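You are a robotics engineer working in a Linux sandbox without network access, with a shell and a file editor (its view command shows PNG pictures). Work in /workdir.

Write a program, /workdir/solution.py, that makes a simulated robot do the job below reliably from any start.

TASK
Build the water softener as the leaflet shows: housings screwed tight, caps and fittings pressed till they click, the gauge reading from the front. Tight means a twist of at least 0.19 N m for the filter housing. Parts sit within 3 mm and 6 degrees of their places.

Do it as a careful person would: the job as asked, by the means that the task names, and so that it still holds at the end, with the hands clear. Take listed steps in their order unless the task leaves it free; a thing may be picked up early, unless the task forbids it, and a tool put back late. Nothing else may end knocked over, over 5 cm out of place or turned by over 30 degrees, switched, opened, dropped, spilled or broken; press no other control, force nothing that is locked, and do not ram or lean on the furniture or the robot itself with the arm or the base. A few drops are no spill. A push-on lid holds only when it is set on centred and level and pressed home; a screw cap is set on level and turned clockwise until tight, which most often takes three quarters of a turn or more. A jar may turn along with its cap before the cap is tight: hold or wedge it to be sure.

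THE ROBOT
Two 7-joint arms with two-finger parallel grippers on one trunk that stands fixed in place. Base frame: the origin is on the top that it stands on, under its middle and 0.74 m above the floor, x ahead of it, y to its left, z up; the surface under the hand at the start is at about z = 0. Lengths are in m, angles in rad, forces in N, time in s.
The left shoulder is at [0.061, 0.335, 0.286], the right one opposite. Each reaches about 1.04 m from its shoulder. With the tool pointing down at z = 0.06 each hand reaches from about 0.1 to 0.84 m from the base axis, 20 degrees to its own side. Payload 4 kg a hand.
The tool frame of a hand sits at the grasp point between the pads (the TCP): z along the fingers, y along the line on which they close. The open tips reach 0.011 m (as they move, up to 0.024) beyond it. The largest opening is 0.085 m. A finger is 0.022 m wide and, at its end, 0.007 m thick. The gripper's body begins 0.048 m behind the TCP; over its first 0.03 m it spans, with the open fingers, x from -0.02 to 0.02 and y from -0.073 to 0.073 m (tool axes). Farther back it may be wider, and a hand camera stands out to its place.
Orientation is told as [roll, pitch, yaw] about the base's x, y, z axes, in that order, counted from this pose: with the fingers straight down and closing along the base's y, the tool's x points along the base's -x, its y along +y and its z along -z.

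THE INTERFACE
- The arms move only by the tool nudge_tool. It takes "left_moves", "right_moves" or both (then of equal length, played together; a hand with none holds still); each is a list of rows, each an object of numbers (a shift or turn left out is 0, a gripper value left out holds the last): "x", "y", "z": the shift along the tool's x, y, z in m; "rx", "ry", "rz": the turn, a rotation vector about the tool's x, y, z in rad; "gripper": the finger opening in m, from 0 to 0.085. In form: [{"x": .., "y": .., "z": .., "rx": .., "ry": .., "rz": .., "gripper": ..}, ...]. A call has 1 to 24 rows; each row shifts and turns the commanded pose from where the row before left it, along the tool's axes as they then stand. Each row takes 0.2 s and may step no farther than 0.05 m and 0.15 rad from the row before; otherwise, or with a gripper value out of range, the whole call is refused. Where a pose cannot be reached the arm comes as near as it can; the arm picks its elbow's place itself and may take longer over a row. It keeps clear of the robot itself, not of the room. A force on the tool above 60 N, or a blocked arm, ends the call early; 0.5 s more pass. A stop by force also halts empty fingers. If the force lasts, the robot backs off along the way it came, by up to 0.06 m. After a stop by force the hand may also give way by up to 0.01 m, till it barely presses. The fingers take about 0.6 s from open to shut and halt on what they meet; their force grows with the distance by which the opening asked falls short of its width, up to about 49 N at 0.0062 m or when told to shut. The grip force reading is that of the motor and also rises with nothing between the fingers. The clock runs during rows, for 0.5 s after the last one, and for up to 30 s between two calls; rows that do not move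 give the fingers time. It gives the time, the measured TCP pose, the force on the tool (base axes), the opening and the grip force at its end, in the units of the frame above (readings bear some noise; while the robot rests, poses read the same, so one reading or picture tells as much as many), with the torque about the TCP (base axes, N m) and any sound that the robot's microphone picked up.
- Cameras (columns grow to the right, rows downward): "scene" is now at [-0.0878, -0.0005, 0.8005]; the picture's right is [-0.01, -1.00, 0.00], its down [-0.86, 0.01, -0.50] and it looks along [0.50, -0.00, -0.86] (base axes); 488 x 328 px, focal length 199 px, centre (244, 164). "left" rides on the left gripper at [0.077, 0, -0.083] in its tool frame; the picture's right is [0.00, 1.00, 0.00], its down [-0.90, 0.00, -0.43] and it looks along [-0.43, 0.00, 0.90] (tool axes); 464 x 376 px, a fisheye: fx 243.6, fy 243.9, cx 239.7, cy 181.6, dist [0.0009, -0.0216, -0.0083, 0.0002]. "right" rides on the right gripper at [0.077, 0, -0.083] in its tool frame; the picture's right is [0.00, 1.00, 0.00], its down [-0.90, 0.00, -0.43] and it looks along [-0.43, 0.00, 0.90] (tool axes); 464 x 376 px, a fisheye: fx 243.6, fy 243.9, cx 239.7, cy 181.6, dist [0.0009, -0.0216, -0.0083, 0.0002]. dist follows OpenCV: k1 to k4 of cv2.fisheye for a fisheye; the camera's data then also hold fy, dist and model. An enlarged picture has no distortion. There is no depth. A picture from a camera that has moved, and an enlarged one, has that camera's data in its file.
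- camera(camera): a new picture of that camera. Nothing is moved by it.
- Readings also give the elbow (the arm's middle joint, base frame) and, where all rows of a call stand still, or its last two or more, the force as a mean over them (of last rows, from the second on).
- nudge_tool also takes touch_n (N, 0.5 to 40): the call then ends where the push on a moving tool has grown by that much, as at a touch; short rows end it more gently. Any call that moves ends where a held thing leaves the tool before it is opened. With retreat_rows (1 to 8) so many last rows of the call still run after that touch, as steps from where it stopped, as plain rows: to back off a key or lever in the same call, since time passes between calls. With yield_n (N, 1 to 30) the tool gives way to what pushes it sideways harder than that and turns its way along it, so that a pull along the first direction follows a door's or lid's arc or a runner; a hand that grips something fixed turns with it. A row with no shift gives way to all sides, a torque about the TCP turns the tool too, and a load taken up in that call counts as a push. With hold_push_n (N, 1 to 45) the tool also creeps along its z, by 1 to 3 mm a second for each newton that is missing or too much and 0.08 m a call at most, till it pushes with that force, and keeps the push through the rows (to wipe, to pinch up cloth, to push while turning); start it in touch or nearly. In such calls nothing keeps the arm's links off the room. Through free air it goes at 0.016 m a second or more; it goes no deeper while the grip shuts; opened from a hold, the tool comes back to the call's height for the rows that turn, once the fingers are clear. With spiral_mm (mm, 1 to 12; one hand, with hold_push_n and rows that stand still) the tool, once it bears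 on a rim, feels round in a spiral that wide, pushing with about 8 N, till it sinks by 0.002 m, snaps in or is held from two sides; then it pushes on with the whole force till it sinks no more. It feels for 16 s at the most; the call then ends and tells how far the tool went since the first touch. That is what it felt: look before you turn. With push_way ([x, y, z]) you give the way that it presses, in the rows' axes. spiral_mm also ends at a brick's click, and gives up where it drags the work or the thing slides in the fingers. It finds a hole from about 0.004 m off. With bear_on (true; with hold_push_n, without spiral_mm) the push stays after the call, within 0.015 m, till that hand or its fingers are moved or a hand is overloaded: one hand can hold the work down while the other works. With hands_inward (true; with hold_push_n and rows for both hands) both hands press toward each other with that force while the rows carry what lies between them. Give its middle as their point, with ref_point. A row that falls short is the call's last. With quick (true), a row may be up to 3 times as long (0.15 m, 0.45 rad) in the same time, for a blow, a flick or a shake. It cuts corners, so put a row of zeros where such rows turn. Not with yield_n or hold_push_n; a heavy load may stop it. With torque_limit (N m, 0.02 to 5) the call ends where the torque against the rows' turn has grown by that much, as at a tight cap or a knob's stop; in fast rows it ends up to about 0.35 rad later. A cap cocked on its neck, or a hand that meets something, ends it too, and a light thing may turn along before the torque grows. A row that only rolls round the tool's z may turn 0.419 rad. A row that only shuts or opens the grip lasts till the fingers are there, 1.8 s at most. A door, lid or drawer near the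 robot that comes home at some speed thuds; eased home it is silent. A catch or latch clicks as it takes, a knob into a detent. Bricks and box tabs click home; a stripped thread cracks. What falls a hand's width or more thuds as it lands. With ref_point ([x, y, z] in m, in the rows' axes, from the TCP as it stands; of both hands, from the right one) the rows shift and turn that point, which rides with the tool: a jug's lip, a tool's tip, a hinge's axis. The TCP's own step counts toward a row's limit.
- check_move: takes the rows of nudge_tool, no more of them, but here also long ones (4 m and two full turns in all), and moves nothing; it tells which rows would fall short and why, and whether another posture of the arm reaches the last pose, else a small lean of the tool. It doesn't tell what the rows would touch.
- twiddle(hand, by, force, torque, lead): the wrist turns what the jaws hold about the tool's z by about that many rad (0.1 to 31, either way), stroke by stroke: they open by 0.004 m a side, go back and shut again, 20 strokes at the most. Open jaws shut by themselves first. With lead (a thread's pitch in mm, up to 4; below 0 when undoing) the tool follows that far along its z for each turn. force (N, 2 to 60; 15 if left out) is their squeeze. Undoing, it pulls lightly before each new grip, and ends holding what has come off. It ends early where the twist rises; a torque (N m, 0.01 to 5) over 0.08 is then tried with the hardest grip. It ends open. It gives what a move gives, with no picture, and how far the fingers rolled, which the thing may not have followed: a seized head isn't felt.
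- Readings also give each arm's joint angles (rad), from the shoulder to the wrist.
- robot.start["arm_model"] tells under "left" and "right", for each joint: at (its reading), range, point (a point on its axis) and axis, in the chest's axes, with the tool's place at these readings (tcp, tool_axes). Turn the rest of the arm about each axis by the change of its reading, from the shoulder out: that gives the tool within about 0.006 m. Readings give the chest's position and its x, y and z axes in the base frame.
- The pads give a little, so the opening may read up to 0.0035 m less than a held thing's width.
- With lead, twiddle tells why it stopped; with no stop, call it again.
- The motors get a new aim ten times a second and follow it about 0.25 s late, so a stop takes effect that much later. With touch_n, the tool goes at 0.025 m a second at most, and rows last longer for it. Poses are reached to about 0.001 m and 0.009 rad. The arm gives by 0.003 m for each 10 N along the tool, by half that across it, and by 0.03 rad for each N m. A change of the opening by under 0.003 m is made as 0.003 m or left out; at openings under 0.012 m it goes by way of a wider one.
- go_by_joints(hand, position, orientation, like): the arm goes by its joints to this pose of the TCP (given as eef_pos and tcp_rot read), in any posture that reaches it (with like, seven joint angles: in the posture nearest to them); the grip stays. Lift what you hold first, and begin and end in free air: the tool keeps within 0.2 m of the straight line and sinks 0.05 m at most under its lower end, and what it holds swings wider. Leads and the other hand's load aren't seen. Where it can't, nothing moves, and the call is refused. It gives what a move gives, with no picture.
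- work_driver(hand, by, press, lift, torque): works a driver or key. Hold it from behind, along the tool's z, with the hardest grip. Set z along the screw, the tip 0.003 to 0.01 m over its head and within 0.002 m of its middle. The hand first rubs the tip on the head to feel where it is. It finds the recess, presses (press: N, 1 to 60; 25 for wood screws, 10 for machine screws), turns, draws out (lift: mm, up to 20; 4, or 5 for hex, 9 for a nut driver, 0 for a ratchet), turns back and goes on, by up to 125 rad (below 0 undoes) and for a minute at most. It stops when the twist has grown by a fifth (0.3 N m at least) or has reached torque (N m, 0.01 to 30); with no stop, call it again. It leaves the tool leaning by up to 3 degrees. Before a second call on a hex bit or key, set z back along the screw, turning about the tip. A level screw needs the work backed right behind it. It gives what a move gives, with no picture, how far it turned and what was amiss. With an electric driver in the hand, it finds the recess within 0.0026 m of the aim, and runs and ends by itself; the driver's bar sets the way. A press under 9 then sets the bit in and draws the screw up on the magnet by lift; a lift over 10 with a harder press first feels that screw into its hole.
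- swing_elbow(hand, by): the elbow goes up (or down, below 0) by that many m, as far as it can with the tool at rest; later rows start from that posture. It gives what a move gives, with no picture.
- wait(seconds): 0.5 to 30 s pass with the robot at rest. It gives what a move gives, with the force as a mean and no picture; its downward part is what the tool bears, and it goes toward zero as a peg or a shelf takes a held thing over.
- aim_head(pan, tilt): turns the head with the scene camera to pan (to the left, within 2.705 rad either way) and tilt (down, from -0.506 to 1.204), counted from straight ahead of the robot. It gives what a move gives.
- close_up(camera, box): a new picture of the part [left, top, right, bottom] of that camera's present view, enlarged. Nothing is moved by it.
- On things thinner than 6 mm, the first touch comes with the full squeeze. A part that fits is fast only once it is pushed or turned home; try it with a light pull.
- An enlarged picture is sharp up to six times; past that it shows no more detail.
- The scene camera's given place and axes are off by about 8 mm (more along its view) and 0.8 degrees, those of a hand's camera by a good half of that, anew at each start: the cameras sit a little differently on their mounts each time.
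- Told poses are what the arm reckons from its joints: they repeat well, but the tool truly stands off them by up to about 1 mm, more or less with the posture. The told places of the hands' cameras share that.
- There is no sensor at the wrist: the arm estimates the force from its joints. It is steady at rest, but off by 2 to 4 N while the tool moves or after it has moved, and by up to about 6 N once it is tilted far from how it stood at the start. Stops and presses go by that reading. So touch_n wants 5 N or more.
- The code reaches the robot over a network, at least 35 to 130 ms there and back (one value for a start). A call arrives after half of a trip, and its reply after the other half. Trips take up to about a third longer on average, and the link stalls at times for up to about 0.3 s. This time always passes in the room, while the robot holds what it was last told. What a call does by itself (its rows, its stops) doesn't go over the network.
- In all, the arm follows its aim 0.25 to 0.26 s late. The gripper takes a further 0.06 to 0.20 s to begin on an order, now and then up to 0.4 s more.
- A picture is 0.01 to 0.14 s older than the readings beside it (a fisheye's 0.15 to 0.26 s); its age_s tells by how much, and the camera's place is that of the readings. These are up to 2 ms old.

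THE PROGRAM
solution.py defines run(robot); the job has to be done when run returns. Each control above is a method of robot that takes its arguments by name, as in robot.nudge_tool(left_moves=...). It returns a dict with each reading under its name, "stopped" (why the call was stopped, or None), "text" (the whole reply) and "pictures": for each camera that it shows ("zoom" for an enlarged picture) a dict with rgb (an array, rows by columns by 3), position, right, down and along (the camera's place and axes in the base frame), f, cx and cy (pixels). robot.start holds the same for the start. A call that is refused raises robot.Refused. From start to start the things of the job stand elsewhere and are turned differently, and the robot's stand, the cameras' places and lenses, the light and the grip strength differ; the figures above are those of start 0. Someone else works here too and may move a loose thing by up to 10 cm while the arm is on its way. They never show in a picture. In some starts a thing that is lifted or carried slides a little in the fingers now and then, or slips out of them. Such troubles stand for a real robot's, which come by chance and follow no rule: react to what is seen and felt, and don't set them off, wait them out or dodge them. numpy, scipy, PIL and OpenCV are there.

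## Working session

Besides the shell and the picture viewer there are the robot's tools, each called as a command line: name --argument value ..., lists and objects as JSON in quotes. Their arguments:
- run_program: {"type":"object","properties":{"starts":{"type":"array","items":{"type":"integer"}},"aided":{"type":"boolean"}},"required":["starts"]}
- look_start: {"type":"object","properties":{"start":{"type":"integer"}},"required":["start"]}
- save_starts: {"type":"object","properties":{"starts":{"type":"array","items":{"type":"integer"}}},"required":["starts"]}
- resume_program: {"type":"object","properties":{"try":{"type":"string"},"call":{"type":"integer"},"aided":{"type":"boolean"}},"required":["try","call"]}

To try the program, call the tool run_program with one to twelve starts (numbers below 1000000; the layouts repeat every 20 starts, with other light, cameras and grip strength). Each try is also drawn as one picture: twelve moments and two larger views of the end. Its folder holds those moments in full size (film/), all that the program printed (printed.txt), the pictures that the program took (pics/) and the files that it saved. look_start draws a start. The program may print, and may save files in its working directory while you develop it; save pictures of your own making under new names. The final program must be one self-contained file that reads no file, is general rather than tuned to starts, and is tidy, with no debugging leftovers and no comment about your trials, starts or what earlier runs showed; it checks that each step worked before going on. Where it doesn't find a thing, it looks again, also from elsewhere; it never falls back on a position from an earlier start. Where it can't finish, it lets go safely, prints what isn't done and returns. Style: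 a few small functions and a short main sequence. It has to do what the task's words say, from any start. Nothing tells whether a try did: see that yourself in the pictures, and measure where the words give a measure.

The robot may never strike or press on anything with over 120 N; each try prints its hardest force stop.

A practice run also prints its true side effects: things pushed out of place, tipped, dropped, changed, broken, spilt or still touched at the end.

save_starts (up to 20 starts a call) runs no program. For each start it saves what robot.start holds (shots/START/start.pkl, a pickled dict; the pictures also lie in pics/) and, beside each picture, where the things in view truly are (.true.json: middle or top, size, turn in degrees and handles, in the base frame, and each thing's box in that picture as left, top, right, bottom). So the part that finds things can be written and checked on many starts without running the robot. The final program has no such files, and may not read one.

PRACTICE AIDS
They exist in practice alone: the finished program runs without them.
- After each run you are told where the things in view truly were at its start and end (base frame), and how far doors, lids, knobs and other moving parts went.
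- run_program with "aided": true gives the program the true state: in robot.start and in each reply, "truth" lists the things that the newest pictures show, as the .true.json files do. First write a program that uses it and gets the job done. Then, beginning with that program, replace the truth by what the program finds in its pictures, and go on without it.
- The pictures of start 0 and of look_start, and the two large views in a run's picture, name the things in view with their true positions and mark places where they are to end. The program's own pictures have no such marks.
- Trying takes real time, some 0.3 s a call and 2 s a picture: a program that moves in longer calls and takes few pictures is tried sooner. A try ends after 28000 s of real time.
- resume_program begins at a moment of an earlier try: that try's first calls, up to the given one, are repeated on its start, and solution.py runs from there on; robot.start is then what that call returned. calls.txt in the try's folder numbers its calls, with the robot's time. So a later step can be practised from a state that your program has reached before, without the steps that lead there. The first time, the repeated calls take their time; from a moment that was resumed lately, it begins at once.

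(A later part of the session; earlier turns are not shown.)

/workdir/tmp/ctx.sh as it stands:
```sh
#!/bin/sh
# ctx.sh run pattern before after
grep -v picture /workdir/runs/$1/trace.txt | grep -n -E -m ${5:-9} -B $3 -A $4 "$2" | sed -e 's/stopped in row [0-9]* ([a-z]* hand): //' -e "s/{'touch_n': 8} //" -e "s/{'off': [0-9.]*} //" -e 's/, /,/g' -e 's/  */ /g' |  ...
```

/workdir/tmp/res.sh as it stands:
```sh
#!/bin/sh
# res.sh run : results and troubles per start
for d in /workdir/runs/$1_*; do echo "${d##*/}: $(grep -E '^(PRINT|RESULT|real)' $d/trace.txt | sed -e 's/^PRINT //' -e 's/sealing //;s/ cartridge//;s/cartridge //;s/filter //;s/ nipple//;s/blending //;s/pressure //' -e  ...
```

run_program --starts '[43,46,55,41,48,51,53,54,57,58,52]' --aided true

```text
start 43: the program ran to its end; ended at 1528 s after 773 calls; force stops 0; side effects: none; picture: runs/031_start43/film.png
truly, at the start (base frame, m): softener base middle [0.444, 0.158, 0.043], turned 48.0 degrees; sealing ring middle [0.552, 0.389, 0.009], turned -135.0 degrees; sediment cartridge middle [0.643, 0.297, 0.041], turned -135.0 degrees; sealing ring middle [0.605, 0.442, 0.009], turned -135.0 degrees; resin cartridge middle [0.697, 0.35, 0.041], turned -135.0 degrees; sealing ring middle [0.658, 0.495, 0.009], turned -135.0 degrees; carbon cartridge middle [0.75, 0.403, 0.041], turned -135.0 degrees; cartridge cap middle [0.595, 0.345, 0.011], turned -135.0 degrees; filter housing middle [0.224, -0.099, 0.06], turned -133.0 degrees; cartridge cap middle [0.648, 0.398, 0.011], turned -135.0 degrees; filter housing middle [0.169, -0.173, 0.06], turned -133.0 degrees; cartridge cap middle [0.701, 0.451, 0.011], turned -135.0 degrees; filter housing middle [0.277, -0.182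, 0.06], turned -133.0 degrees; inlet nipple middle [0.185, 0.216, 0.009], turned -100.0 degrees; outlet nipple middle [0.108, -0.033, 0.013], turned 48.0 degrees; pressure gauge middle [0.09, -0.111, 0.015], turned -133.0 degrees
truly, at the end (base frame, m): softener base middle [0.444, 0.158, 0.043], turned 47.0 degrees; sealing ring middle [0.363, 0.112, 0.051], turned 167.0 degrees; sediment cartridge middle [0.362, 0.112, 0.092], turned 167.0 degrees; resin cartridge middle [0.423, 0.178, 0.092], turned -159.0 degrees; carbon cartridge middle [0.485, 0.243, 0.092], turned -163.0 degrees; cartridge cap middle [0.362, 0.112, 0.128], turned 167.0 degrees; filter housing middle [0.362, 0.112, 0.09], turned -135.0 degrees; cartridge cap middle [0.423, 0.178, 0.128], turned -163.0 degrees; filter housing middle [0.485, 0.243, 0.09], turned -11.0 degrees; cartridge cap middle [0.485, 0.243, 0.128], turned -163.0 degrees; filter housing middle [0.424, 0.177, 0.09], turned -105.0 degrees; inlet nipple middle [0.396, 0.045, 0.056], turned -72.0 degrees; outlet nipple middle [0.554, 0.212, 0.056], turned -46.0 degrees; pressure gauge middle [0.448, 0.099, 0.045], turned 48.0 degrees; blending knob middle [0.503, 0.157, 0.044], turned 108.0 degrees; leaflet middle [0.572, -0.038, 0.133], turned -136.0 degrees
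The water softener is built.

start 46: the program ran to its end; ended at 1421 s after 707 calls; force stops 0; side effects: none; picture: runs/031_start46/film.png
truly, at the start (base frame, m): softener base middle [0.228, 0.036, 0.043], turned -114.0 degrees; sealing ring middle [0.215, 0.265, 0.009], turned -90.0 degrees; sediment cartridge middle [0.345, 0.265, 0.041], turned -90.0 degrees; sealing ring middle [0.215, 0.34, 0.009], turned -90.0 degrees; resin cartridge middle [0.345, 0.34, 0.041], turned -90.0 degrees; sealing ring middle [0.215, 0.415, 0.009], turned -90.0 degrees; carbon cartridge middle [0.345, 0.415, 0.041], turned -90.0 degrees; cartridge cap middle [0.277, 0.265, 0.011], turned -90.0 degrees; filter housing middle [0.312, -0.3, 0.06], turned -90.0 degrees; cartridge cap middle [0.277, 0.34, 0.011], turned -90.0 degrees; filter housing middle [0.322, -0.392, 0.06], turned -90.0 degrees; cartridge cap middle [0.277, 0.415, 0.011], turned -90.0 degrees; filter housing middle [0.407, -0.325, 0.06], turned -90.0 degrees; inlet nipple middle [0.13, -0.218, 0.009], turned -174.0 degrees; outlet nipple middle [0.186, -0.271, 0.013], turned 69.0 degrees; pressure gauge middle [0.222, -0.4, 0.015], turned -90.0 degrees
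truly, at the end (base frame, m): softener base middle [0.228, 0.036, 0.043], turned -113.0 degrees; sediment cartridge middle [0.289, 0.108, 0.092], turned -143.0 degrees; sealing ring middle [0.254, 0.025, 0.051], turned -39.0 degrees; resin cartridge middle [0.253, 0.026, 0.092], turned -159.0 degrees; sealing ring middle [0.218, -0.058, 0.051], turned -114.0 degrees; carbon cartridge middle [0.218, -0.057, 0.092], turned 172.0 degrees; cartridge cap middle [0.289, 0.108, 0.128], turned -98.0 degrees; filter housing middle [0.29, 0.108, 0.09], turned -54.0 degrees; cartridge cap middle [0.253, 0.026, 0.128], turned -83.0 degrees; filter housing middle [0.218, -0.057, 0.09], turned 53.0 degrees; cartridge cap middle [0.218, -0.057, 0.128], turned -83.0 degrees; filter housing middle [0.254, 0.025, 0.09], turned -6.0 degrees; inlet nipple middle [0.234, 0.159, 0.056], turned -21.0 degrees; outlet nipple middle [0.143, -0.052, 0.056], turned 9.0 degrees; pressure gauge middle [0.204, 0.09, 0.045], turned -114.0 degrees; blending knob middle [0.173, 0.017, 0.044], turned 66.0 degrees
The water softener is built.

start 55: the program ran to its end; ended at 1559 s after 822 calls; force stops 0; side effects: none; picture: runs/031_start55/film.png
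truly, at the start (base frame, m): softener base middle [0.209, 0.033, 0.043], turned -112.0 degrees; sealing ring middle [0.165, 0.315, 0.009], turned -90.0 degrees; sediment cartridge middle [0.295, 0.315, 0.041], turned -90.0 degrees; sealing ring middle [0.165, 0.39, 0.009], turned -90.0 degrees; resin cartridge middle [0.295, 0.39, 0.041], turned -90.0 degrees; sealing ring middle [0.165, 0.465, 0.009], turned -90.0 degrees; carbon cartridge middle [0.295, 0.465, 0.041], turned -90.0 degrees; cartridge cap middle [0.227, 0.315, 0.011], turned -90.0 degrees; filter housing middle [0.265, -0.22, 0.06], turned -90.0 degrees; cartridge cap middle [0.227, 0.39, 0.011], turned -90.0 degrees; filter housing middle [0.275, -0.312, 0.06], turned -90.0 degrees; cartridge cap middle [0.227, 0.465, 0.011], turned -90.0 degrees; filter housing middle [0.36, -0.245, 0.06], turned -90.0 degrees; inlet nipple middle [0.048, -0.241, 0.009], turned -38.0 degrees; outlet nipple middle [0.199, -0.222, 0.013], turned 28.0 degrees; pressure gauge middle [0.175, -0.32, 0.015], turned -90.0 degrees
truly, at the end (base frame, m): softener base middle [0.209, 0.034, 0.043], turned -113.0 degrees; sediment cartridge middle [0.27, 0.106, 0.092], turned -83.0 degrees; sealing ring middle [0.235, 0.024, 0.051], turned -113.0 degrees; resin cartridge middle [0.234, 0.024, 0.092], turned -98.0 degrees; sealing ring middle [0.2, -0.059, 0.051], turned -113.0 degrees; carbon cartridge middle [0.2, -0.059, 0.092], turned 83.0 degrees; cartridge cap middle [0.27, 0.106, 0.128], turned -83.0 degrees; filter housing middle [0.269, 0.106, 0.09], turned -65.0 degrees; cartridge cap middle [0.234, 0.024, 0.128], turned -83.0 degrees; filter housing middle [0.2, -0.06, 0.09], turned -1.0 degrees; cartridge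 cap middle [0.2, -0.059, 0.128], turned -59.0 degrees; filter housing middle [0.234, 0.023, 0.09], turned -51.0 degrees; inlet nipple middle [0.213, 0.157, 0.056], turned -115.0 degrees; outlet nipple middle [0.125, -0.055, 0.056], turned 36.0 degrees; pressure gauge middle [0.184, 0.087, 0.045], turned -113.0 degrees; blending knob middle [0.154, 0.014, 0.044], turned 37.0 degrees
The water softener is built.

start 41: the program ran to its end; ended at 1359 s after 731 calls; force stops 1, the hardest at 60 N; side effects: none; picture: runs/031_start41/film.png
truly, at the start (base frame, m): softener base middle [0.345, 0.15, 0.043], turned -90.0 degrees; sealing ring middle [0.265, 0.415, 0.009], turned -90.0 degrees; sediment cartridge middle [0.395, 0.415, 0.041], turned -90.0 degrees; sealing ring middle [0.265, 0.49, 0.009], turned -90.0 degrees; resin cartridge middle [0.395, 0.49, 0.041], turned -90.0 degrees; sealing ring middle [0.265, 0.565, 0.009], turned -90.0 degrees; carbon cartridge middle [0.395, 0.565, 0.041], turned -90.0 degrees; cartridge cap middle [0.327, 0.415, 0.011], turned -90.0 degrees; filter housing middle [0.412, -0.162, 0.06], turned -87.0 degrees; cartridge cap middle [0.327, 0.49, 0.011], turned -90.0 degrees; filter housing middle [0.428, -0.253, 0.06], turned -87.0 degrees; cartridge cap middle [0.327, 0.565, 0.011], turned -90.0 degrees; filter housing middle [0.509, -0.181, 0.06], turned -87.0 degrees; inlet nipple middle [0.161, -0.01, 0.009], turned 118.0 degrees; outlet nipple middle [0.227, 0.043, 0.009], turned 39.0 degrees; pressure gauge middle [0.328, -0.267, 0.015], turned -87.0 degrees
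truly, at the end (base frame, m): softener base middle [0.345, 0.15, 0.043], turned -90.0 degrees; sediment cartridge middle [0.373, 0.24, 0.092], turned -136.0 degrees; resin cartridge middle [0.373, 0.15, 0.092], turned -120.0 degrees; carbon cartridge middle [0.373, 0.06, 0.092], turned 180.0 degrees; cartridge cap middle [0.373, 0.24, 0.128], turned -91.0 degrees; filter housing middle [0.373, 0.24, 0.09], turned -86.0 degrees; cartridge cap middle [0.373, 0.15, 0.128], turned -120.0 degrees; filter housing middle [0.372, 0.06, 0.09], turned -87.0 degrees; cartridge cap middle [0.373, 0.06, 0.128], turned 149.0 degrees; filter housing middle [0.373, 0.15, 0.09], turned -10.0 degrees; inlet nipple middle [0.302, 0.266, 0.056], turned -178.0 degrees; outlet nipple middle [0.301, 0.036, 0.056], turned 7.0 degrees; pressure gauge middle [0.302, 0.191, 0.045], turned -92.0 degrees; blending knob middle [0.302, 0.111, 0.044], turned 107.0 degrees; leaflet middle [0.579, 0.139, 0.133], turned -90.0 degrees; parts tray middle [0.375, 0.49, 0.006], turned -90.0 degrees
The water softener is built.

start 48: the program ran to its end; ended at 1614 s after 794 calls; force stops 0; side effects: none; picture: runs/031_start48/film.png
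truly, at the start (base frame, m): softener base middle [0.33, 0.085, 0.043], turned 3.0 degrees; sealing ring middle [0.265, 0.315, 0.009], turned -90.0 degrees; sediment cartridge middle [0.395, 0.315, 0.041], turned -90.0 degrees; sealing ring middle [0.265, 0.39, 0.009], turned -90.0 degrees; resin cartridge middle [0.395, 0.39, 0.041], turned -90.0 degrees; sealing ring middle [0.265, 0.465, 0.009], turned -90.0 degrees; carbon cartridge middle [0.395, 0.465, 0.041], turned -90.0 degrees; cartridge cap middle [0.327, 0.315, 0.011], turned -90.0 degrees; filter housing middle [0.376, -0.253, 0.06], turned -82.0 degrees; cartridge cap middle [0.327, 0.39, 0.011], turned -90.0 degrees; filter housing middle [0.399, -0.342, 0.06], turned -82.0 degrees; cartridge cap middle [0.327, 0.465, 0.011], turned -90.0 degrees; filter housing middle [0.473, -0.264, 0.06], turned -82.0 degrees; inlet nipple middle [0.231, -0.124, 0.009], turned 3.0 degrees; outlet nipple middle [0.305, -0.254, 0.013], turned 169.0 degrees; pressure gauge middle [0.301, -0.364, 0.015], turned -82.0 degrees
truly, at the end (base frame, m): softener base middle [0.33, 0.086, 0.043], turned 3.0 degrees; sealing ring middle [0.239, 0.11, 0.051], turned -75.0 degrees; sediment cartridge middle [0.239, 0.11, 0.092], turned 176.0 degrees; sealing ring middle [0.329, 0.114, 0.051], turned -87.0 degrees; resin cartridge middle [0.328, 0.114, 0.092], turned -177.0 degrees; sealing ring middle [0.418, 0.119, 0.051], turned -87.0 degrees; carbon cartridge middle [0.418, 0.119, 0.092], turned -177.0 degrees; cartridge cap middle [0.239, 0.11, 0.128], turned -87.0 degrees; filter housing middle [0.239, 0.11, 0.09], turned -62.0 degrees; cartridge cap middle [0.328, 0.114, 0.128], turned 168.0 degrees; filter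 housing middle [0.418, 0.119, 0.09], turned -62.0 degrees; cartridge cap middle [0.418, 0.119, 0.128], turned -117.0 degrees; filter housing middle [0.328, 0.114, 0.09], turned -33.0 degrees; inlet nipple middle [0.217, 0.038, 0.056], turned 152.0 degrees; outlet nipple middle [0.447, 0.049, 0.056], turned 138.0 degrees; pressure gauge middle [0.301, -0.365, 0.015], turned -82.0 degrees
Stopped, as the pressure gauge could not be fitted. Not done: pressure gauge.

start 51: the program ran to its end; ended at 1438 s after 715 calls; force stops 0; side effects: none; picture: runs/031_start51/film.png
truly, at the start (base frame, m): softener base middle [0.407, 0.151, 0.043], turned -138.0 degrees; sealing ring middle [0.552, 0.389, 0.009], turned -135.0 degrees; sediment cartridge middle [0.643, 0.297, 0.041], turned -135.0 degrees; sealing ring middle [0.605, 0.442, 0.009], turned -135.0 degrees; resin cartridge middle [0.697, 0.35, 0.041], turned -135.0 degrees; sealing ring middle [0.658, 0.495, 0.009], turned -135.0 degrees; carbon cartridge middle [0.75, 0.403, 0.041], turned -135.0 degrees; cartridge cap middle [0.595, 0.345, 0.011], turned -135.0 degrees; filter housing middle [0.22, -0.079, 0.06], turned -126.0 degrees; cartridge cap middle [0.648, 0.398, 0.011], turned -135.0 degrees; filter housing middle [0.175, -0.159, 0.06], turned -126.0 degrees; cartridge cap middle [0.701, 0.451, 0.011], turned -135.0 degrees; filter housing middle [0.283, -0.155, 0.06], turned -126.0 degrees; inlet nipple middle [0.11, 0.108, 0.009], turned -150.0 degrees; outlet nipple middle [0.187, 0.145, 0.009], turned -84.0 degrees; pressure gauge middle [0.089, -0.107, 0.015], turned -126.0 degrees
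truly, at the end (base frame, m): softener base middle [0.407, 0.152, 0.043], turned -139.0 degrees; sediment cartridge middle [0.492, 0.19, 0.092], turned -169.0 degrees; resin cartridge middle [0.425, 0.131, 0.092], turned -154.0 degrees; carbon cartridge middle [0.358, 0.071, 0.092], turned 146.0 degrees; cartridge cap middle [0.492, 0.19, 0.128], turned -168.0 degrees; filter housing middle [0.493, 0.19, 0.09], turned -53.0 degrees; cartridge cap middle [0.425, 0.131, 0.128], turned 176.0 degrees; filter housing middle [0.358, 0.071, 0.09], turned -177.0 degrees; cartridge cap middle [0.358, 0.071, 0.128], turned 175.0 degrees; filter housing middle [0.425, 0.131, 0.09], turned -86.0 degrees; inlet nipple middle [0.465, 0.26, 0.056], turned -64.0 degrees; outlet nipple middle [0.292, 0.108, 0.056], turned 101.0 degrees; pressure gauge middle [0.409, 0.21, 0.045], turned -140.0 degrees; blending knob middle [0.349, 0.158, 0.044], turned -60.0 degrees; leaflet middle [0.59, -0.025, 0.133], turned -135.0 degrees; parts tray middle [0.682, 0.364, 0.006], turned -135.0 degrees
The water softener is built.

start 53: the program ran to its end; ended at 1459 s after 738 calls; force stops 0; side effects: none; picture: runs/031_start53/film.png
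truly, at the start (base frame, m): softener base middle [0.372, 0.075, 0.043], turned 142.0 degrees; sealing ring middle [0.315, 0.365, 0.009], turned -90.0 degrees; sediment cartridge middle [0.445, 0.365, 0.041], turned -90.0 degrees; sealing ring middle [0.315, 0.44, 0.009], turned -90.0 degrees; resin cartridge middle [0.445, 0.44, 0.041], turned -90.0 degrees; sealing ring middle [0.315, 0.515, 0.009], turned -90.0 degrees; carbon cartridge middle [0.445, 0.515, 0.041], turned -90.0 degrees; cartridge cap middle [0.377, 0.365, 0.011], turned -90.0 degrees; filter housing middle [0.426, -0.202, 0.06], turned -92.0 degrees; cartridge cap middle [0.377, 0.44, 0.011], turned -90.0 degrees; filter housing middle [0.433, -0.295, 0.06], turned -92.0 degrees; cartridge cap middle [0.377, 0.515, 0.011], turned -90.0 degrees; filter housing middle [0.52, -0.231, 0.06], turned -92.0 degrees; inlet nipple middle [0.222, -0.119, 0.009], turned 92.0 degrees; outlet nipple middle [0.175, -0.068, 0.009], turned -89.0 degrees; pressure gauge middle [0.332, -0.299, 0.015], turned -92.0 degrees
truly, at the end (base frame, m): softener base middle [0.372, 0.075, 0.043], turned 142.0 degrees; sediment cartridge middle [0.426, -0.002, 0.092], turned -173.0 degrees; sealing ring middle [0.355, 0.053, 0.051], turned 170.0 degrees; resin cartridge middle [0.354, 0.053, 0.092], turned 157.0 degrees; sealing ring middle [0.284, 0.108, 0.051], turned 142.0 degrees; carbon cartridge middle [0.283, 0.108, 0.092], turned 142.0 degrees; cartridge cap middle [0.426, -0.002, 0.128], turned -173.0 degrees; filter housing middle [0.426, -0.002, 0.09], turned -84.0 degrees; cartridge cap middle [0.354, 0.053, 0.128], turned 157.0 degrees; filter housing middle [0.284, 0.108, 0.09], turned -23.0 degrees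; cartridge cap middle [0.283, 0.108, 0.128], turned -128.0 degrees; filter housing middle [0.355, 0.053, 0.09], turned -86.0 degrees; inlet nipple middle [0.489, 0.039, 0.056], turned -128.0 degrees; outlet nipple middle [0.307, 0.18, 0.056], turned 82.0 degrees; pressure gauge middle [0.43, 0.085, 0.045], turned 141.0 degrees; blending knob middle [0.367, 0.134, 0.044], turned -25.0 degrees
The water softener is built.

start 54: the program ran to its end; ended at 1272 s after 646 calls; force stops 0; side effects: none; picture: runs/031_start54/film.png
truly, at the start (base frame, m): softener base middle [0.414, -0.153, 0.043], turned -24.0 degrees; sealing ring middle [0.177, -0.014, 0.009], turned -45.0 degrees; sediment cartridge middle [0.269, 0.078, 0.041], turned -45.0 degrees; sealing ring middle [0.124, 0.039, 0.009], turned -45.0 degrees; resin cartridge middle [0.216, 0.131, 0.041], turned -45.0 degrees; sealing ring middle [0.071, 0.092, 0.009], turned -45.0 degrees; carbon cartridge middle [0.163, 0.184, 0.041], turned -45.0 degrees; cartridge cap middle [0.221, 0.03, 0.011], turned -45.0 degrees; filter housing middle [0.685, -0.308, 0.06], turned -56.0 degrees; cartridge cap middle [0.168, 0.083, 0.011], turned -45.0 degrees; filter housing middle [0.745, -0.379, 0.06], turned -56.0 degrees; cartridge cap middle [0.115, 0.136, 0.011], turned -45.0 degrees; filter housing middle [0.778, -0.276, 0.06], turned -56.0 degrees; inlet nipple middle [0.397, -0.427, 0.009], turned 157.0 degrees; outlet nipple middle [0.52, -0.457, 0.009], turned 135.0 degrees; pressure gauge middle [0.666, -0.441, 0.015], turned -56.0 degrees
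truly, at the end (base frame, m): softener base middle [0.414, -0.153, 0.043], turned -23.0 degrees; sealing ring middle [0.343, -0.091, 0.051], turned -53.0 degrees; sediment cartridge middle [0.343, -0.092, 0.092], turned -68.0 degrees; sealing ring middle [0.426, -0.127, 0.051], turned -144.0 degrees; resin cartridge middle [0.426, -0.127, 0.092], turned -53.0 degrees; sealing ring middle [0.508, -0.163, 0.051], turned -39.0 degrees; carbon cartridge middle [0.508, -0.163, 0.092], turned -69.0 degrees; cartridge cap middle [0.343, -0.092, 0.128], turned -84.0 degrees; filter housing middle [0.343, -0.092, 0.09], turned -65.0 degrees; cartridge cap middle [0.426, -0.127, 0.128], turned -128.0 degrees; filter housing middle [0.508, -0.163, 0.09], turned -79.0 degrees; cartridge cap middle [0.508, -0.163, 0.128], turned -144.0 degrees; filter housing middle [0.425, -0.128, 0.09], turned 26.0 degrees; inlet nipple middle [0.291, -0.147, 0.056], turned -172.0 degrees; outlet nipple middle [0.503, -0.238, 0.056], turned -173.0 degrees; pressure gauge middle [0.36, -0.177, 0.045], turned -24.0 degrees
The water softener is built.

start 57: the program ran to its end; ended at 1190 s after 620 calls; force stops 0; side effects: none; picture: runs/031_start57/film.png
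truly, at the start (base frame, m): softener base middle [0.366, 0.145, 0.043], turned -38.0 degrees; sealing ring middle [0.315, 0.365, 0.009], turned -90.0 degrees; sediment cartridge middle [0.445, 0.365, 0.041], turned -90.0 degrees; sealing ring middle [0.315, 0.44, 0.009], turned -90.0 degrees; resin cartridge middle [0.445, 0.44, 0.041], turned -90.0 degrees; sealing ring middle [0.315, 0.515, 0.009], turned -90.0 degrees; carbon cartridge middle [0.445, 0.515, 0.041], turned -90.0 degrees; cartridge cap middle [0.377, 0.365, 0.011], turned -90.0 degrees; filter housing middle [0.433, -0.212, 0.06], turned -94.0 degrees; cartridge cap middle [0.377, 0.44, 0.011], turned -90.0 degrees; filter housing middle [0.436, -0.304, 0.06], turned -94.0 degrees; cartridge cap middle [0.377, 0.515, 0.011], turned -90.0 degrees; filter housing middle [0.526, -0.244, 0.06], turned -94.0 degrees; inlet nipple middle [0.206, -0.048, 0.009], turned -2.0 degrees; outlet nipple middle [0.215, -0.16, 0.009], turned -116.0 degrees; pressure gauge middle [0.336, -0.305, 0.015], turned -94.0 degrees
truly, at the end (base frame, m): softener base middle [0.367, 0.146, 0.043], turned -38.0 degrees; sediment cartridge middle [0.314, 0.224, 0.092], turned -129.0 degrees; resin cartridge middle [0.384, 0.168, 0.092], turned -114.0 degrees; carbon cartridge middle [0.454, 0.112, 0.092], turned -129.0 degrees; cartridge cap middle [0.314, 0.224, 0.128], turned -114.0 degrees; filter housing middle [0.314, 0.223, 0.09], turned 4.0 degrees; cartridge cap middle [0.384, 0.168, 0.128], turned -114.0 degrees; filter housing middle [0.454, 0.111, 0.09], turned -72.0 degrees; cartridge cap middle [0.454, 0.112, 0.128], turned 156.0 degrees; filter housing middle [0.384, 0.167, 0.09], turned -46.0 degrees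; inlet nipple middle [0.25, 0.183, 0.056], turned -159.0 degrees; outlet nipple middle [0.43, 0.04, 0.056], turned 62.0 degrees; pressure gauge middle [0.309, 0.137, 0.045], turned -37.0 degrees; blending knob middle [0.371, 0.087, 0.044], turned -102.0 degrees; parts tray middle [0.425, 0.44, 0.006], turned -90.0 degrees; leaflet middle [0.635, 0.1, 0.133], turned -90.0 degrees
The water softener is built.

start 58: the program ran to its end; ended at 1280 s after 652 calls; force stops 0; side effects: none; picture: runs/031_start58/film.png
truly, at the start (base frame, m): softener base middle [0.403, -0.147, 0.043], turned -32.0 degrees; sealing ring middle [0.177, -0.014, 0.009], turned -45.0 degrees; sediment cartridge middle [0.269, 0.078, 0.041], turned -45.0 degrees; sealing ring middle [0.124, 0.039, 0.009], turned -45.0 degrees; resin cartridge middle [0.216, 0.131, 0.041], turned -45.0 degrees; sealing ring middle [0.071, 0.092, 0.009], turned -45.0 degrees; carbon cartridge middle [0.163, 0.184, 0.041], turned -45.0 degrees; cartridge cap middle [0.221, 0.03, 0.011], turned -45.0 degrees; filter housing middle [0.626, -0.322, 0.06], turned -45.0 degrees; cartridge cap middle [0.168, 0.083, 0.011], turned -45.0 degrees; filter housing middle [0.698, -0.38, 0.06], turned -45.0 degrees; cartridge cap middle [0.115, 0.136, 0.011], turned -45.0 degrees; filter housing middle [0.711, -0.272, 0.06], turned -45.0 degrees; inlet nipple middle [0.43, -0.39, 0.009], turned -19.0 degrees; outlet nipple middle [0.506, -0.481, 0.009], turned 83.0 degrees; pressure gauge middle [0.633, -0.456, 0.015], turned -45.0 degrees
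truly, at the end (base frame, m): softener base middle [0.403, -0.147, 0.043], turned -31.0 degrees; sealing ring middle [0.341, -0.077, 0.051], turned -92.0 degrees; sediment cartridge middle [0.341, -0.076, 0.092], turned -68.0 degrees; sealing ring middle [0.418, -0.123, 0.051], turned -128.0 degrees; resin cartridge middle [0.418, -0.123, 0.092], turned -63.0 degrees; sealing ring middle [0.495, -0.169, 0.051], turned -46.0 degrees; carbon cartridge middle [0.494, -0.169, 0.092], turned 159.0 degrees; cartridge cap middle [0.341, -0.076, 0.128], turned -76.0 degrees; filter housing middle [0.341, -0.076, 0.09], turned -5.0 degrees; cartridge cap middle [0.418, -0.123, 0.128], turned -93.0 degrees; filter housing middle [0.495, -0.17, 0.09], turned -29.0 degrees; cartridge cap middle [0.494, -0.169, 0.128], turned -62.0 degrees; filter housing middle [0.418, -0.123, 0.09], turned -29.0 degrees; inlet nipple middle [0.283, -0.123, 0.056], turned 13.0 degrees; outlet nipple middle [0.479, -0.243, 0.056], turned -62.0 degrees; pressure gauge middle [0.347, -0.163, 0.045], turned -32.0 degrees
The water softener is built.

start 52: the program ran to its end; ended at 1442 s after 706 calls; force stops 0; side effects: none; picture: runs/031_start52/film.png
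truly, at the start (base frame, m): softener base middle [0.178, 0.063, 0.043], turned -99.0 degrees; sealing ring middle [0.165, 0.315, 0.009], turned -90.0 degrees; sediment cartridge middle [0.295, 0.315, 0.041], turned -90.0 degrees; sealing ring middle [0.165, 0.39, 0.009], turned -90.0 degrees; resin cartridge middle [0.295, 0.39, 0.041], turned -90.0 degrees; sealing ring middle [0.165, 0.465, 0.009], turned -90.0 degrees; carbon cartridge middle [0.295, 0.465, 0.041], turned -90.0 degrees; cartridge cap middle [0.227, 0.315, 0.011], turned -90.0 degrees; filter housing middle [0.269, -0.243, 0.06], turned -88.0 degrees; cartridge cap middle [0.227, 0.39, 0.011], turned -90.0 degrees; filter housing middle [0.282, -0.334, 0.06], turned -88.0 degrees; cartridge cap middle [0.227, 0.465, 0.011], turned -90.0 degrees; filter housing middle [0.365, -0.264, 0.06], turned -88.0 degrees; inlet nipple middle [0.114, -0.123, 0.009], turned 59.0 degrees; outlet nipple middle [0.026, -0.184, 0.009], turned -127.0 degrees; pressure gauge middle [0.183, -0.346, 0.015], turned -88.0 degrees
truly, at the end (base frame, m): softener base middle [0.178, 0.063, 0.043], turned -100.0 degrees; sediment cartridge middle [0.22, 0.146, 0.092], turned -85.0 degrees; resin cartridge middle [0.205, 0.058, 0.092], turned -84.0 degrees; carbon cartridge middle [0.19, -0.03, 0.092], turned 96.0 degrees; filter housing middle [0.22, 0.147, 0.09], turned -51.0 degrees; cartridge cap middle [0.205, 0.058, 0.128], turned -69.0 degrees; filter housing middle [0.19, -0.031, 0.09], turned 40.0 degrees; cartridge cap middle [0.19, -0.03, 0.128], turned -69.0 degrees; filter housing middle [0.205, 0.058, 0.09], turned 9.0 degrees; inlet nipple middle [0.155, 0.183, 0.056], turned -130.0 degrees; outlet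 nipple middle [0.116, -0.044, 0.056], turned -116.0 degrees; pressure gauge middle [0.142, 0.109, 0.045], turned -100.0 degrees; blending knob middle [0.128, 0.03, 0.044], turned -23.0 degrees; leaflet middle [0.485, 0.05, 0.133], turned -90.0 degrees; parts tray middle [0.275, 0.39, 0.006], turned -90.0 degrees
The water softener is built.
```

```bash
cd /workdir && tmp/res.sh 031 | cut -c1-500; grep -c REFUSED runs/031_*/trace.txt | grep -v ':0'; tmp/ctx.sh 031_start41 "STOP.*(60|force on the tool (above|exceed|was))" 12 12 1; grep -E "STOP" runs/031_start41/trace.txt | grep -v -E "touch|twist|torque|sank" | cut -c1-250
```

```text
031_start41: housing: gone;2 knob: the base is not to be seen;BUILT;real 2811 cpu 157;
031_start43: ring: SLIP;inlet: SLIP;2 outlet: blocked;BUILT;real 3054 cpu 161;
031_start46: inlet: regrasp;outlet: blocked;BUILT;real 2792 cpu 183;
031_start48: 12 gauge: gone;Stopped, as the gauge could not be fitted Not done: pressure gauge;real 3130 cpu 277;
031_start51: ring: gone;housing: SLIP;BUILT;real 3177 cpu 158;
031_start52: inlet: regrasp;BUILT;real 2950 cpu 159;
031_start53: ring: gone;2 outlet: gone;gauge: it did not click;2 gauge: regrasp;BUILT;real 3195 cpu 157;
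031_start54: BUILT;real 2863 cpu 160;
031_start55: housing: SLIP;housing: gone;9 inlet: regrasp;BUILT;real 2973 cpu 231;
031_start57: BUILT;real 2516 cpu 144;
031_start58: carbon: SLIP;outlet: gone;BUILT;real 2815 cpu 152;
runs/031_start41/trace.txt:1
runs/031_start57/trace.txt:2
79- examine sealing ring 1 0.90 [0.2654 0.4891 0.0085] tilt 0 | err 0.4 -0.9 -0.5 true tilt 0
80-137 264.9 L slide<approach<pick<bring [0.2656,0.4888,0.0541] [0.002,-0.003,-2.616] F [-0.3,-1.1,0.9] w 0.0445 0.0 
81- examine sealing ring 2 0.90 [0.2654 0.4891 0.0085] tilt 0 | err 0.4 -0.9 -0.5 true tilt 0
82-140 268.2 L slide<approach<pick<bring [0.2654,0.4897,0.0277] [-0.007,0.0,-2.625] F [0.9,-0.7,0.3] w 0.0445 0.0 
83-141 269.3 L grip<pick<bring [0.2654,0.4897,0.0278] [-0.006,0.008,-2.625] F [-1.0,-0.3,0.5] w 0.032 21.5 
84-142 270.3 L slide<rise<pick<bring [0.2654,0.4893,0.0582] [-0.006,0.008,-2.625] F [-0.8,-0.3,-0.8] w 0.032 21.8 
85-143 271.1 L slide<travel<insert<place [0.265,0.4895,0.0982] [-0.006,0.008,-2.625] F [-0.7,-1.0,-0.6] w 0.032 21.4 
86-144 275.2 L swing<travel<insert<place [0.3726,0.1492,0.1394] [-0.004,0.011,1.307] F [-0.6,-0.2,0.1] w 0.032 21.5 
87- refine 1 marks 2 off 0.8 mm 0.6 [0.345 0.1502] -90.3 | true [0.345,0.15] -90.0
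88- hold sealing ring sunk 0 [0.3729 0.1497 0.1202] tilt 0 | err -0.1 -0.3 0.2 true tilt 0
89-149 278.5 L slide<insert<place<bring [0.3728,0.1495,0.1394] [-0.007,0.007,1.295] F [-0.2,-0.9,0.3] w 0.032 21.1 
90-150 283.9 L slide<lower<insert<place [0.3728,0.1492,0.0798] [-0.007,0.007,1.293] F [-0.7,-0.8,-0.2] w 0.032 21.1 
91:151 285.6 L slide<lower<insert<place [0.3725,0.1494,0.0699] [-0.007,0.007,1.295] F [-0.7,-0.2,0.5] w 0.032 21.3 STOP the force on the tool passed its limit at 60 N (the readings are from after the stop) 
92-152 286.7 L grip<release<place<bring [0.3725,0.1493,0.07] [-0.007,0.007,1.295] F [-0.7,-0.2,0.4] w 0.046 0.1 
93-153 287.8 L slide<rise<place<bring [0.3729,0.1496,0.0976] [-0.008,0.007,1.294] F [0.4,-1.5,-0.6] w 0.046 0.0 
94- seated True 0.75 [0.373 0.15 0.0505] tilt 0 | err 0.0 0.0 -0.5 true tilt 0
95-== plan sealing ring left final cost 3.0 width 0.032 lean 0.0 0.0 [0.3725 0.06 0.046 ] cpu 126
96-156 290.0 L slide<travel<go<approach [0.3731,0.1493,0.1378] [-0.009,0.007,1.295] F [0.0,-0.7,-0.7] w 0.046 0.1 
97-157 294.2 L swing<travel<go<approach [0.2658,0.5656,0.1373] [0.003,0.002,-2.88] F [-0.6,-0.5,0.2] w 0.046 0.0 
98-158 294.9 L slide<travel<go<approach [0.2658,0.5652,0.0983] [0.003,0.002,-2.881] F [-0.7,-1.5,0.7] w 0.046 0.0 
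99-159 295.7 L grip<approach<pick<bring [0.2657,0.5653,0.0988] [0.003,0.002,-2.881] F [-0.4,-1.4,0.8] w 0.046 0.0 
100- examine sealing ring 1 0.90 [0.2655 0.564 0.0085] tilt 0 | err 0.5 -1.0 -0.5 true tilt 0
101-162 299.7 L slide<approach<pick<bring [0.2649,0.5639,0.0535] [-0.005,0.0,-2.881] F [0.3,-0.5,1.1] w 0.046 0.2 
102- examine sealing ring 2 0.89 [0.2654 0.564 0.0085] tilt 0 | err 0.4 -1.0 -0.5 true tilt 0
103-165 302.9 L slide<approach<pick<bring [0.2655,0.5636,0.0285] [0.002,-0.002,-2.876] F [-0.8,0.0,-0.1] w 0.046 0.0 
```

```bash
cd /workdir && grep -n -E "gauge" runs/031_start48/trace.txt | cut -c1-170 | head -40
```

```text
70:    examine pressure gauge 1 0.96  [ 0.2998 -0.3642  0.015 ] tilt 0 | err -1.2 -0.2 0.0 true tilt 0 yaw err -0.1
589:== plan pressure gauge right final cost 8.8 width 0.032 lean 0.75 0.75 [0.29   0.0417 0.034 ] cpu 149
596:    examine pressure gauge 1 0.86  [ 0.3005 -0.3621  0.015 ] tilt 0 | err -0.5 2.9 0.0 true tilt 0 yaw err -0.1
599:    examine pressure gauge 2 0.29 NONE [ 0.3006 -0.3621  0.015 ] tilt 0 | err -0.4 2.9 0.0 true tilt 0 yaw err -0.1
600:PRINT pressure gauge: it is no longer where it was
609:    examine pressure gauge 1 0.75  [ 0.3003 -0.3624  0.015 ] tilt 0 | err -0.7 2.5 -0.0 true tilt 0 yaw err 0.1
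610:== plan pressure gauge right final cost 10.2 width 0.032 lean 0.75 0.75 [0.29   0.0417 0.034 ] cpu 161
616:    examine pressure gauge 1 0.88  [ 0.3005 -0.3624  0.015 ] tilt 0 | err -0.5 2.6 -0.0 true tilt 0 yaw err 0.1
619:    examine pressure gauge 2 0.29 NONE [ 0.3006 -0.3624  0.015 ] tilt 0 | err -0.4 2.6 -0.0 true tilt 0 yaw err 0.1
620:PRINT pressure gauge: it is no longer where it was
629:    examine pressure gauge 1 0.75  [ 0.3006 -0.3624  0.015 ] tilt 0 | err -0.4 2.6 0.0 true tilt 0 yaw err -0.1
630:== plan pressure gauge right final cost 10.2 width 0.032 lean 0.75 0.75 [0.29   0.0417 0.034 ] cpu 172
636:    examine pressure gauge 1 0.88  [ 0.3006 -0.3623  0.015 ] tilt 0 | err -0.4 2.7 0.0 true tilt 0 yaw err -0.1
639:    examine pressure gauge 2 0.29 NONE [ 0.3007 -0.3622  0.015 ] tilt 0 | err -0.3 2.8 0.0 true tilt 0 yaw err -0.1
640:PRINT pressure gauge: it is no longer where it was
649:    examine pressure gauge 1 0.75  [ 0.3005 -0.3623  0.015 ] tilt 0 | err -0.5 2.7 0.0 true tilt 0 yaw err -0.1
650:== plan pressure gauge right final cost 10.2 width 0.032 lean 0.75 0.75 [0.29   0.0417 0.034 ] cpu 184
656:    examine pressure gauge 1 0.87  [ 0.3007 -0.3622  0.015 ] tilt 0 | err -0.3 2.8 0.0 true tilt 0 yaw err -0.1
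659:    examine pressure gauge 2 0.30 NONE [ 0.3007 -0.3621  0.015 ] tilt 0 | err -0.3 2.9 0.0 true tilt 0 yaw err -0.1
660:PRINT pressure gauge: it is no longer where it was
669:    examine pressure gauge 1 0.77  [ 0.3007 -0.3623  0.015 ] tilt 0 | err -0.3 2.7 0.0 true tilt 0 yaw err -0.1
670:== plan pressure gauge right final cost 10.2 width 0.032 lean 0.75 0.75 [0.29   0.0417 0.034 ] cpu 196
676:    examine pressure gauge 1 0.88  [ 0.3006 -0.3623  0.015 ] tilt 0 | err -0.4 2.7 0.0 true tilt 0 yaw err -0.1
679:    examine pressure gauge 2 0.28 NONE [ 0.3006 -0.3622  0.015 ] tilt 0 | err -0.4 2.8 0.0 true tilt 0 yaw err -0.1
680:PRINT pressure gauge: it is no longer where it was
689:    examine pressure gauge 1 0.75  [ 0.3005 -0.3626  0.015 ] tilt 0 | err -0.5 2.4 0.0 true tilt 0 yaw err -0.1
690:== plan pressure gauge right final cost 10.2 width 0.032 lean 0.75 0.75 [0.29   0.0417 0.034 ] cpu 207
696:    examine pressure gauge 1 0.88  [ 0.3005 -0.3624  0.015 ] tilt 0 | err -0.5 2.6 0.0 true tilt 0 yaw err -0.1
699:    examine pressure gauge 2 0.29 NONE [ 0.3006 -0.3624  0.015 ] tilt 0 | err -0.4 2.6 0.0 true tilt 0 yaw err -0.1
700:PRINT pressure gauge: it is no longer where it was
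709:    examine pressure gauge 1 0.76  [ 0.3005 -0.3625  0.015 ] tilt 0 | err -0.5 2.5 0.0 true tilt 0 yaw err -0.1
710:== plan pressure gauge right final cost 10.2 width 0.032 lean 0.75 0.75 [0.29   0.0417 0.034 ] cpu 219
716:    examine pressure gauge 1 0.88  [ 0.3006 -0.362   0.015 ] tilt 0 | err -0.4 3.0 0.0 true tilt 0 yaw err -0.1
719:    examine pressure gauge 2 0.29 NONE [ 0.3006 -0.362   0.015 ] tilt 0 | err -0.4 3.0 0.0 true tilt 0 yaw err -0.1
720:PRINT pressure gauge: it is no longer where it was
729:    examine pressure gauge 1 0.77  [ 0.3004 -0.3624  0.015 ] tilt 0 | err -0.6 2.5 -0.0 true tilt 0 yaw err 0.1
730:== plan pressure gauge right final cost 10.2 width 0.032 lean 0.75 0.75 [0.29   0.0417 0.034 ] cpu 230
736:    examine pressure gauge 1 0.88  [ 0.3005 -0.3624  0.015 ] tilt 0 | err -0.5 2.6 -0.0 true tilt 0 yaw err 0.1
739:    examine pressure gauge 2 0.29 NONE [ 0.3006 -0.3623  0.015 ] tilt 0 | err -0.4 2.7 -0.0 true tilt 0 yaw err 0.1
740:PRINT pressure gauge: it is no longer where it was
```

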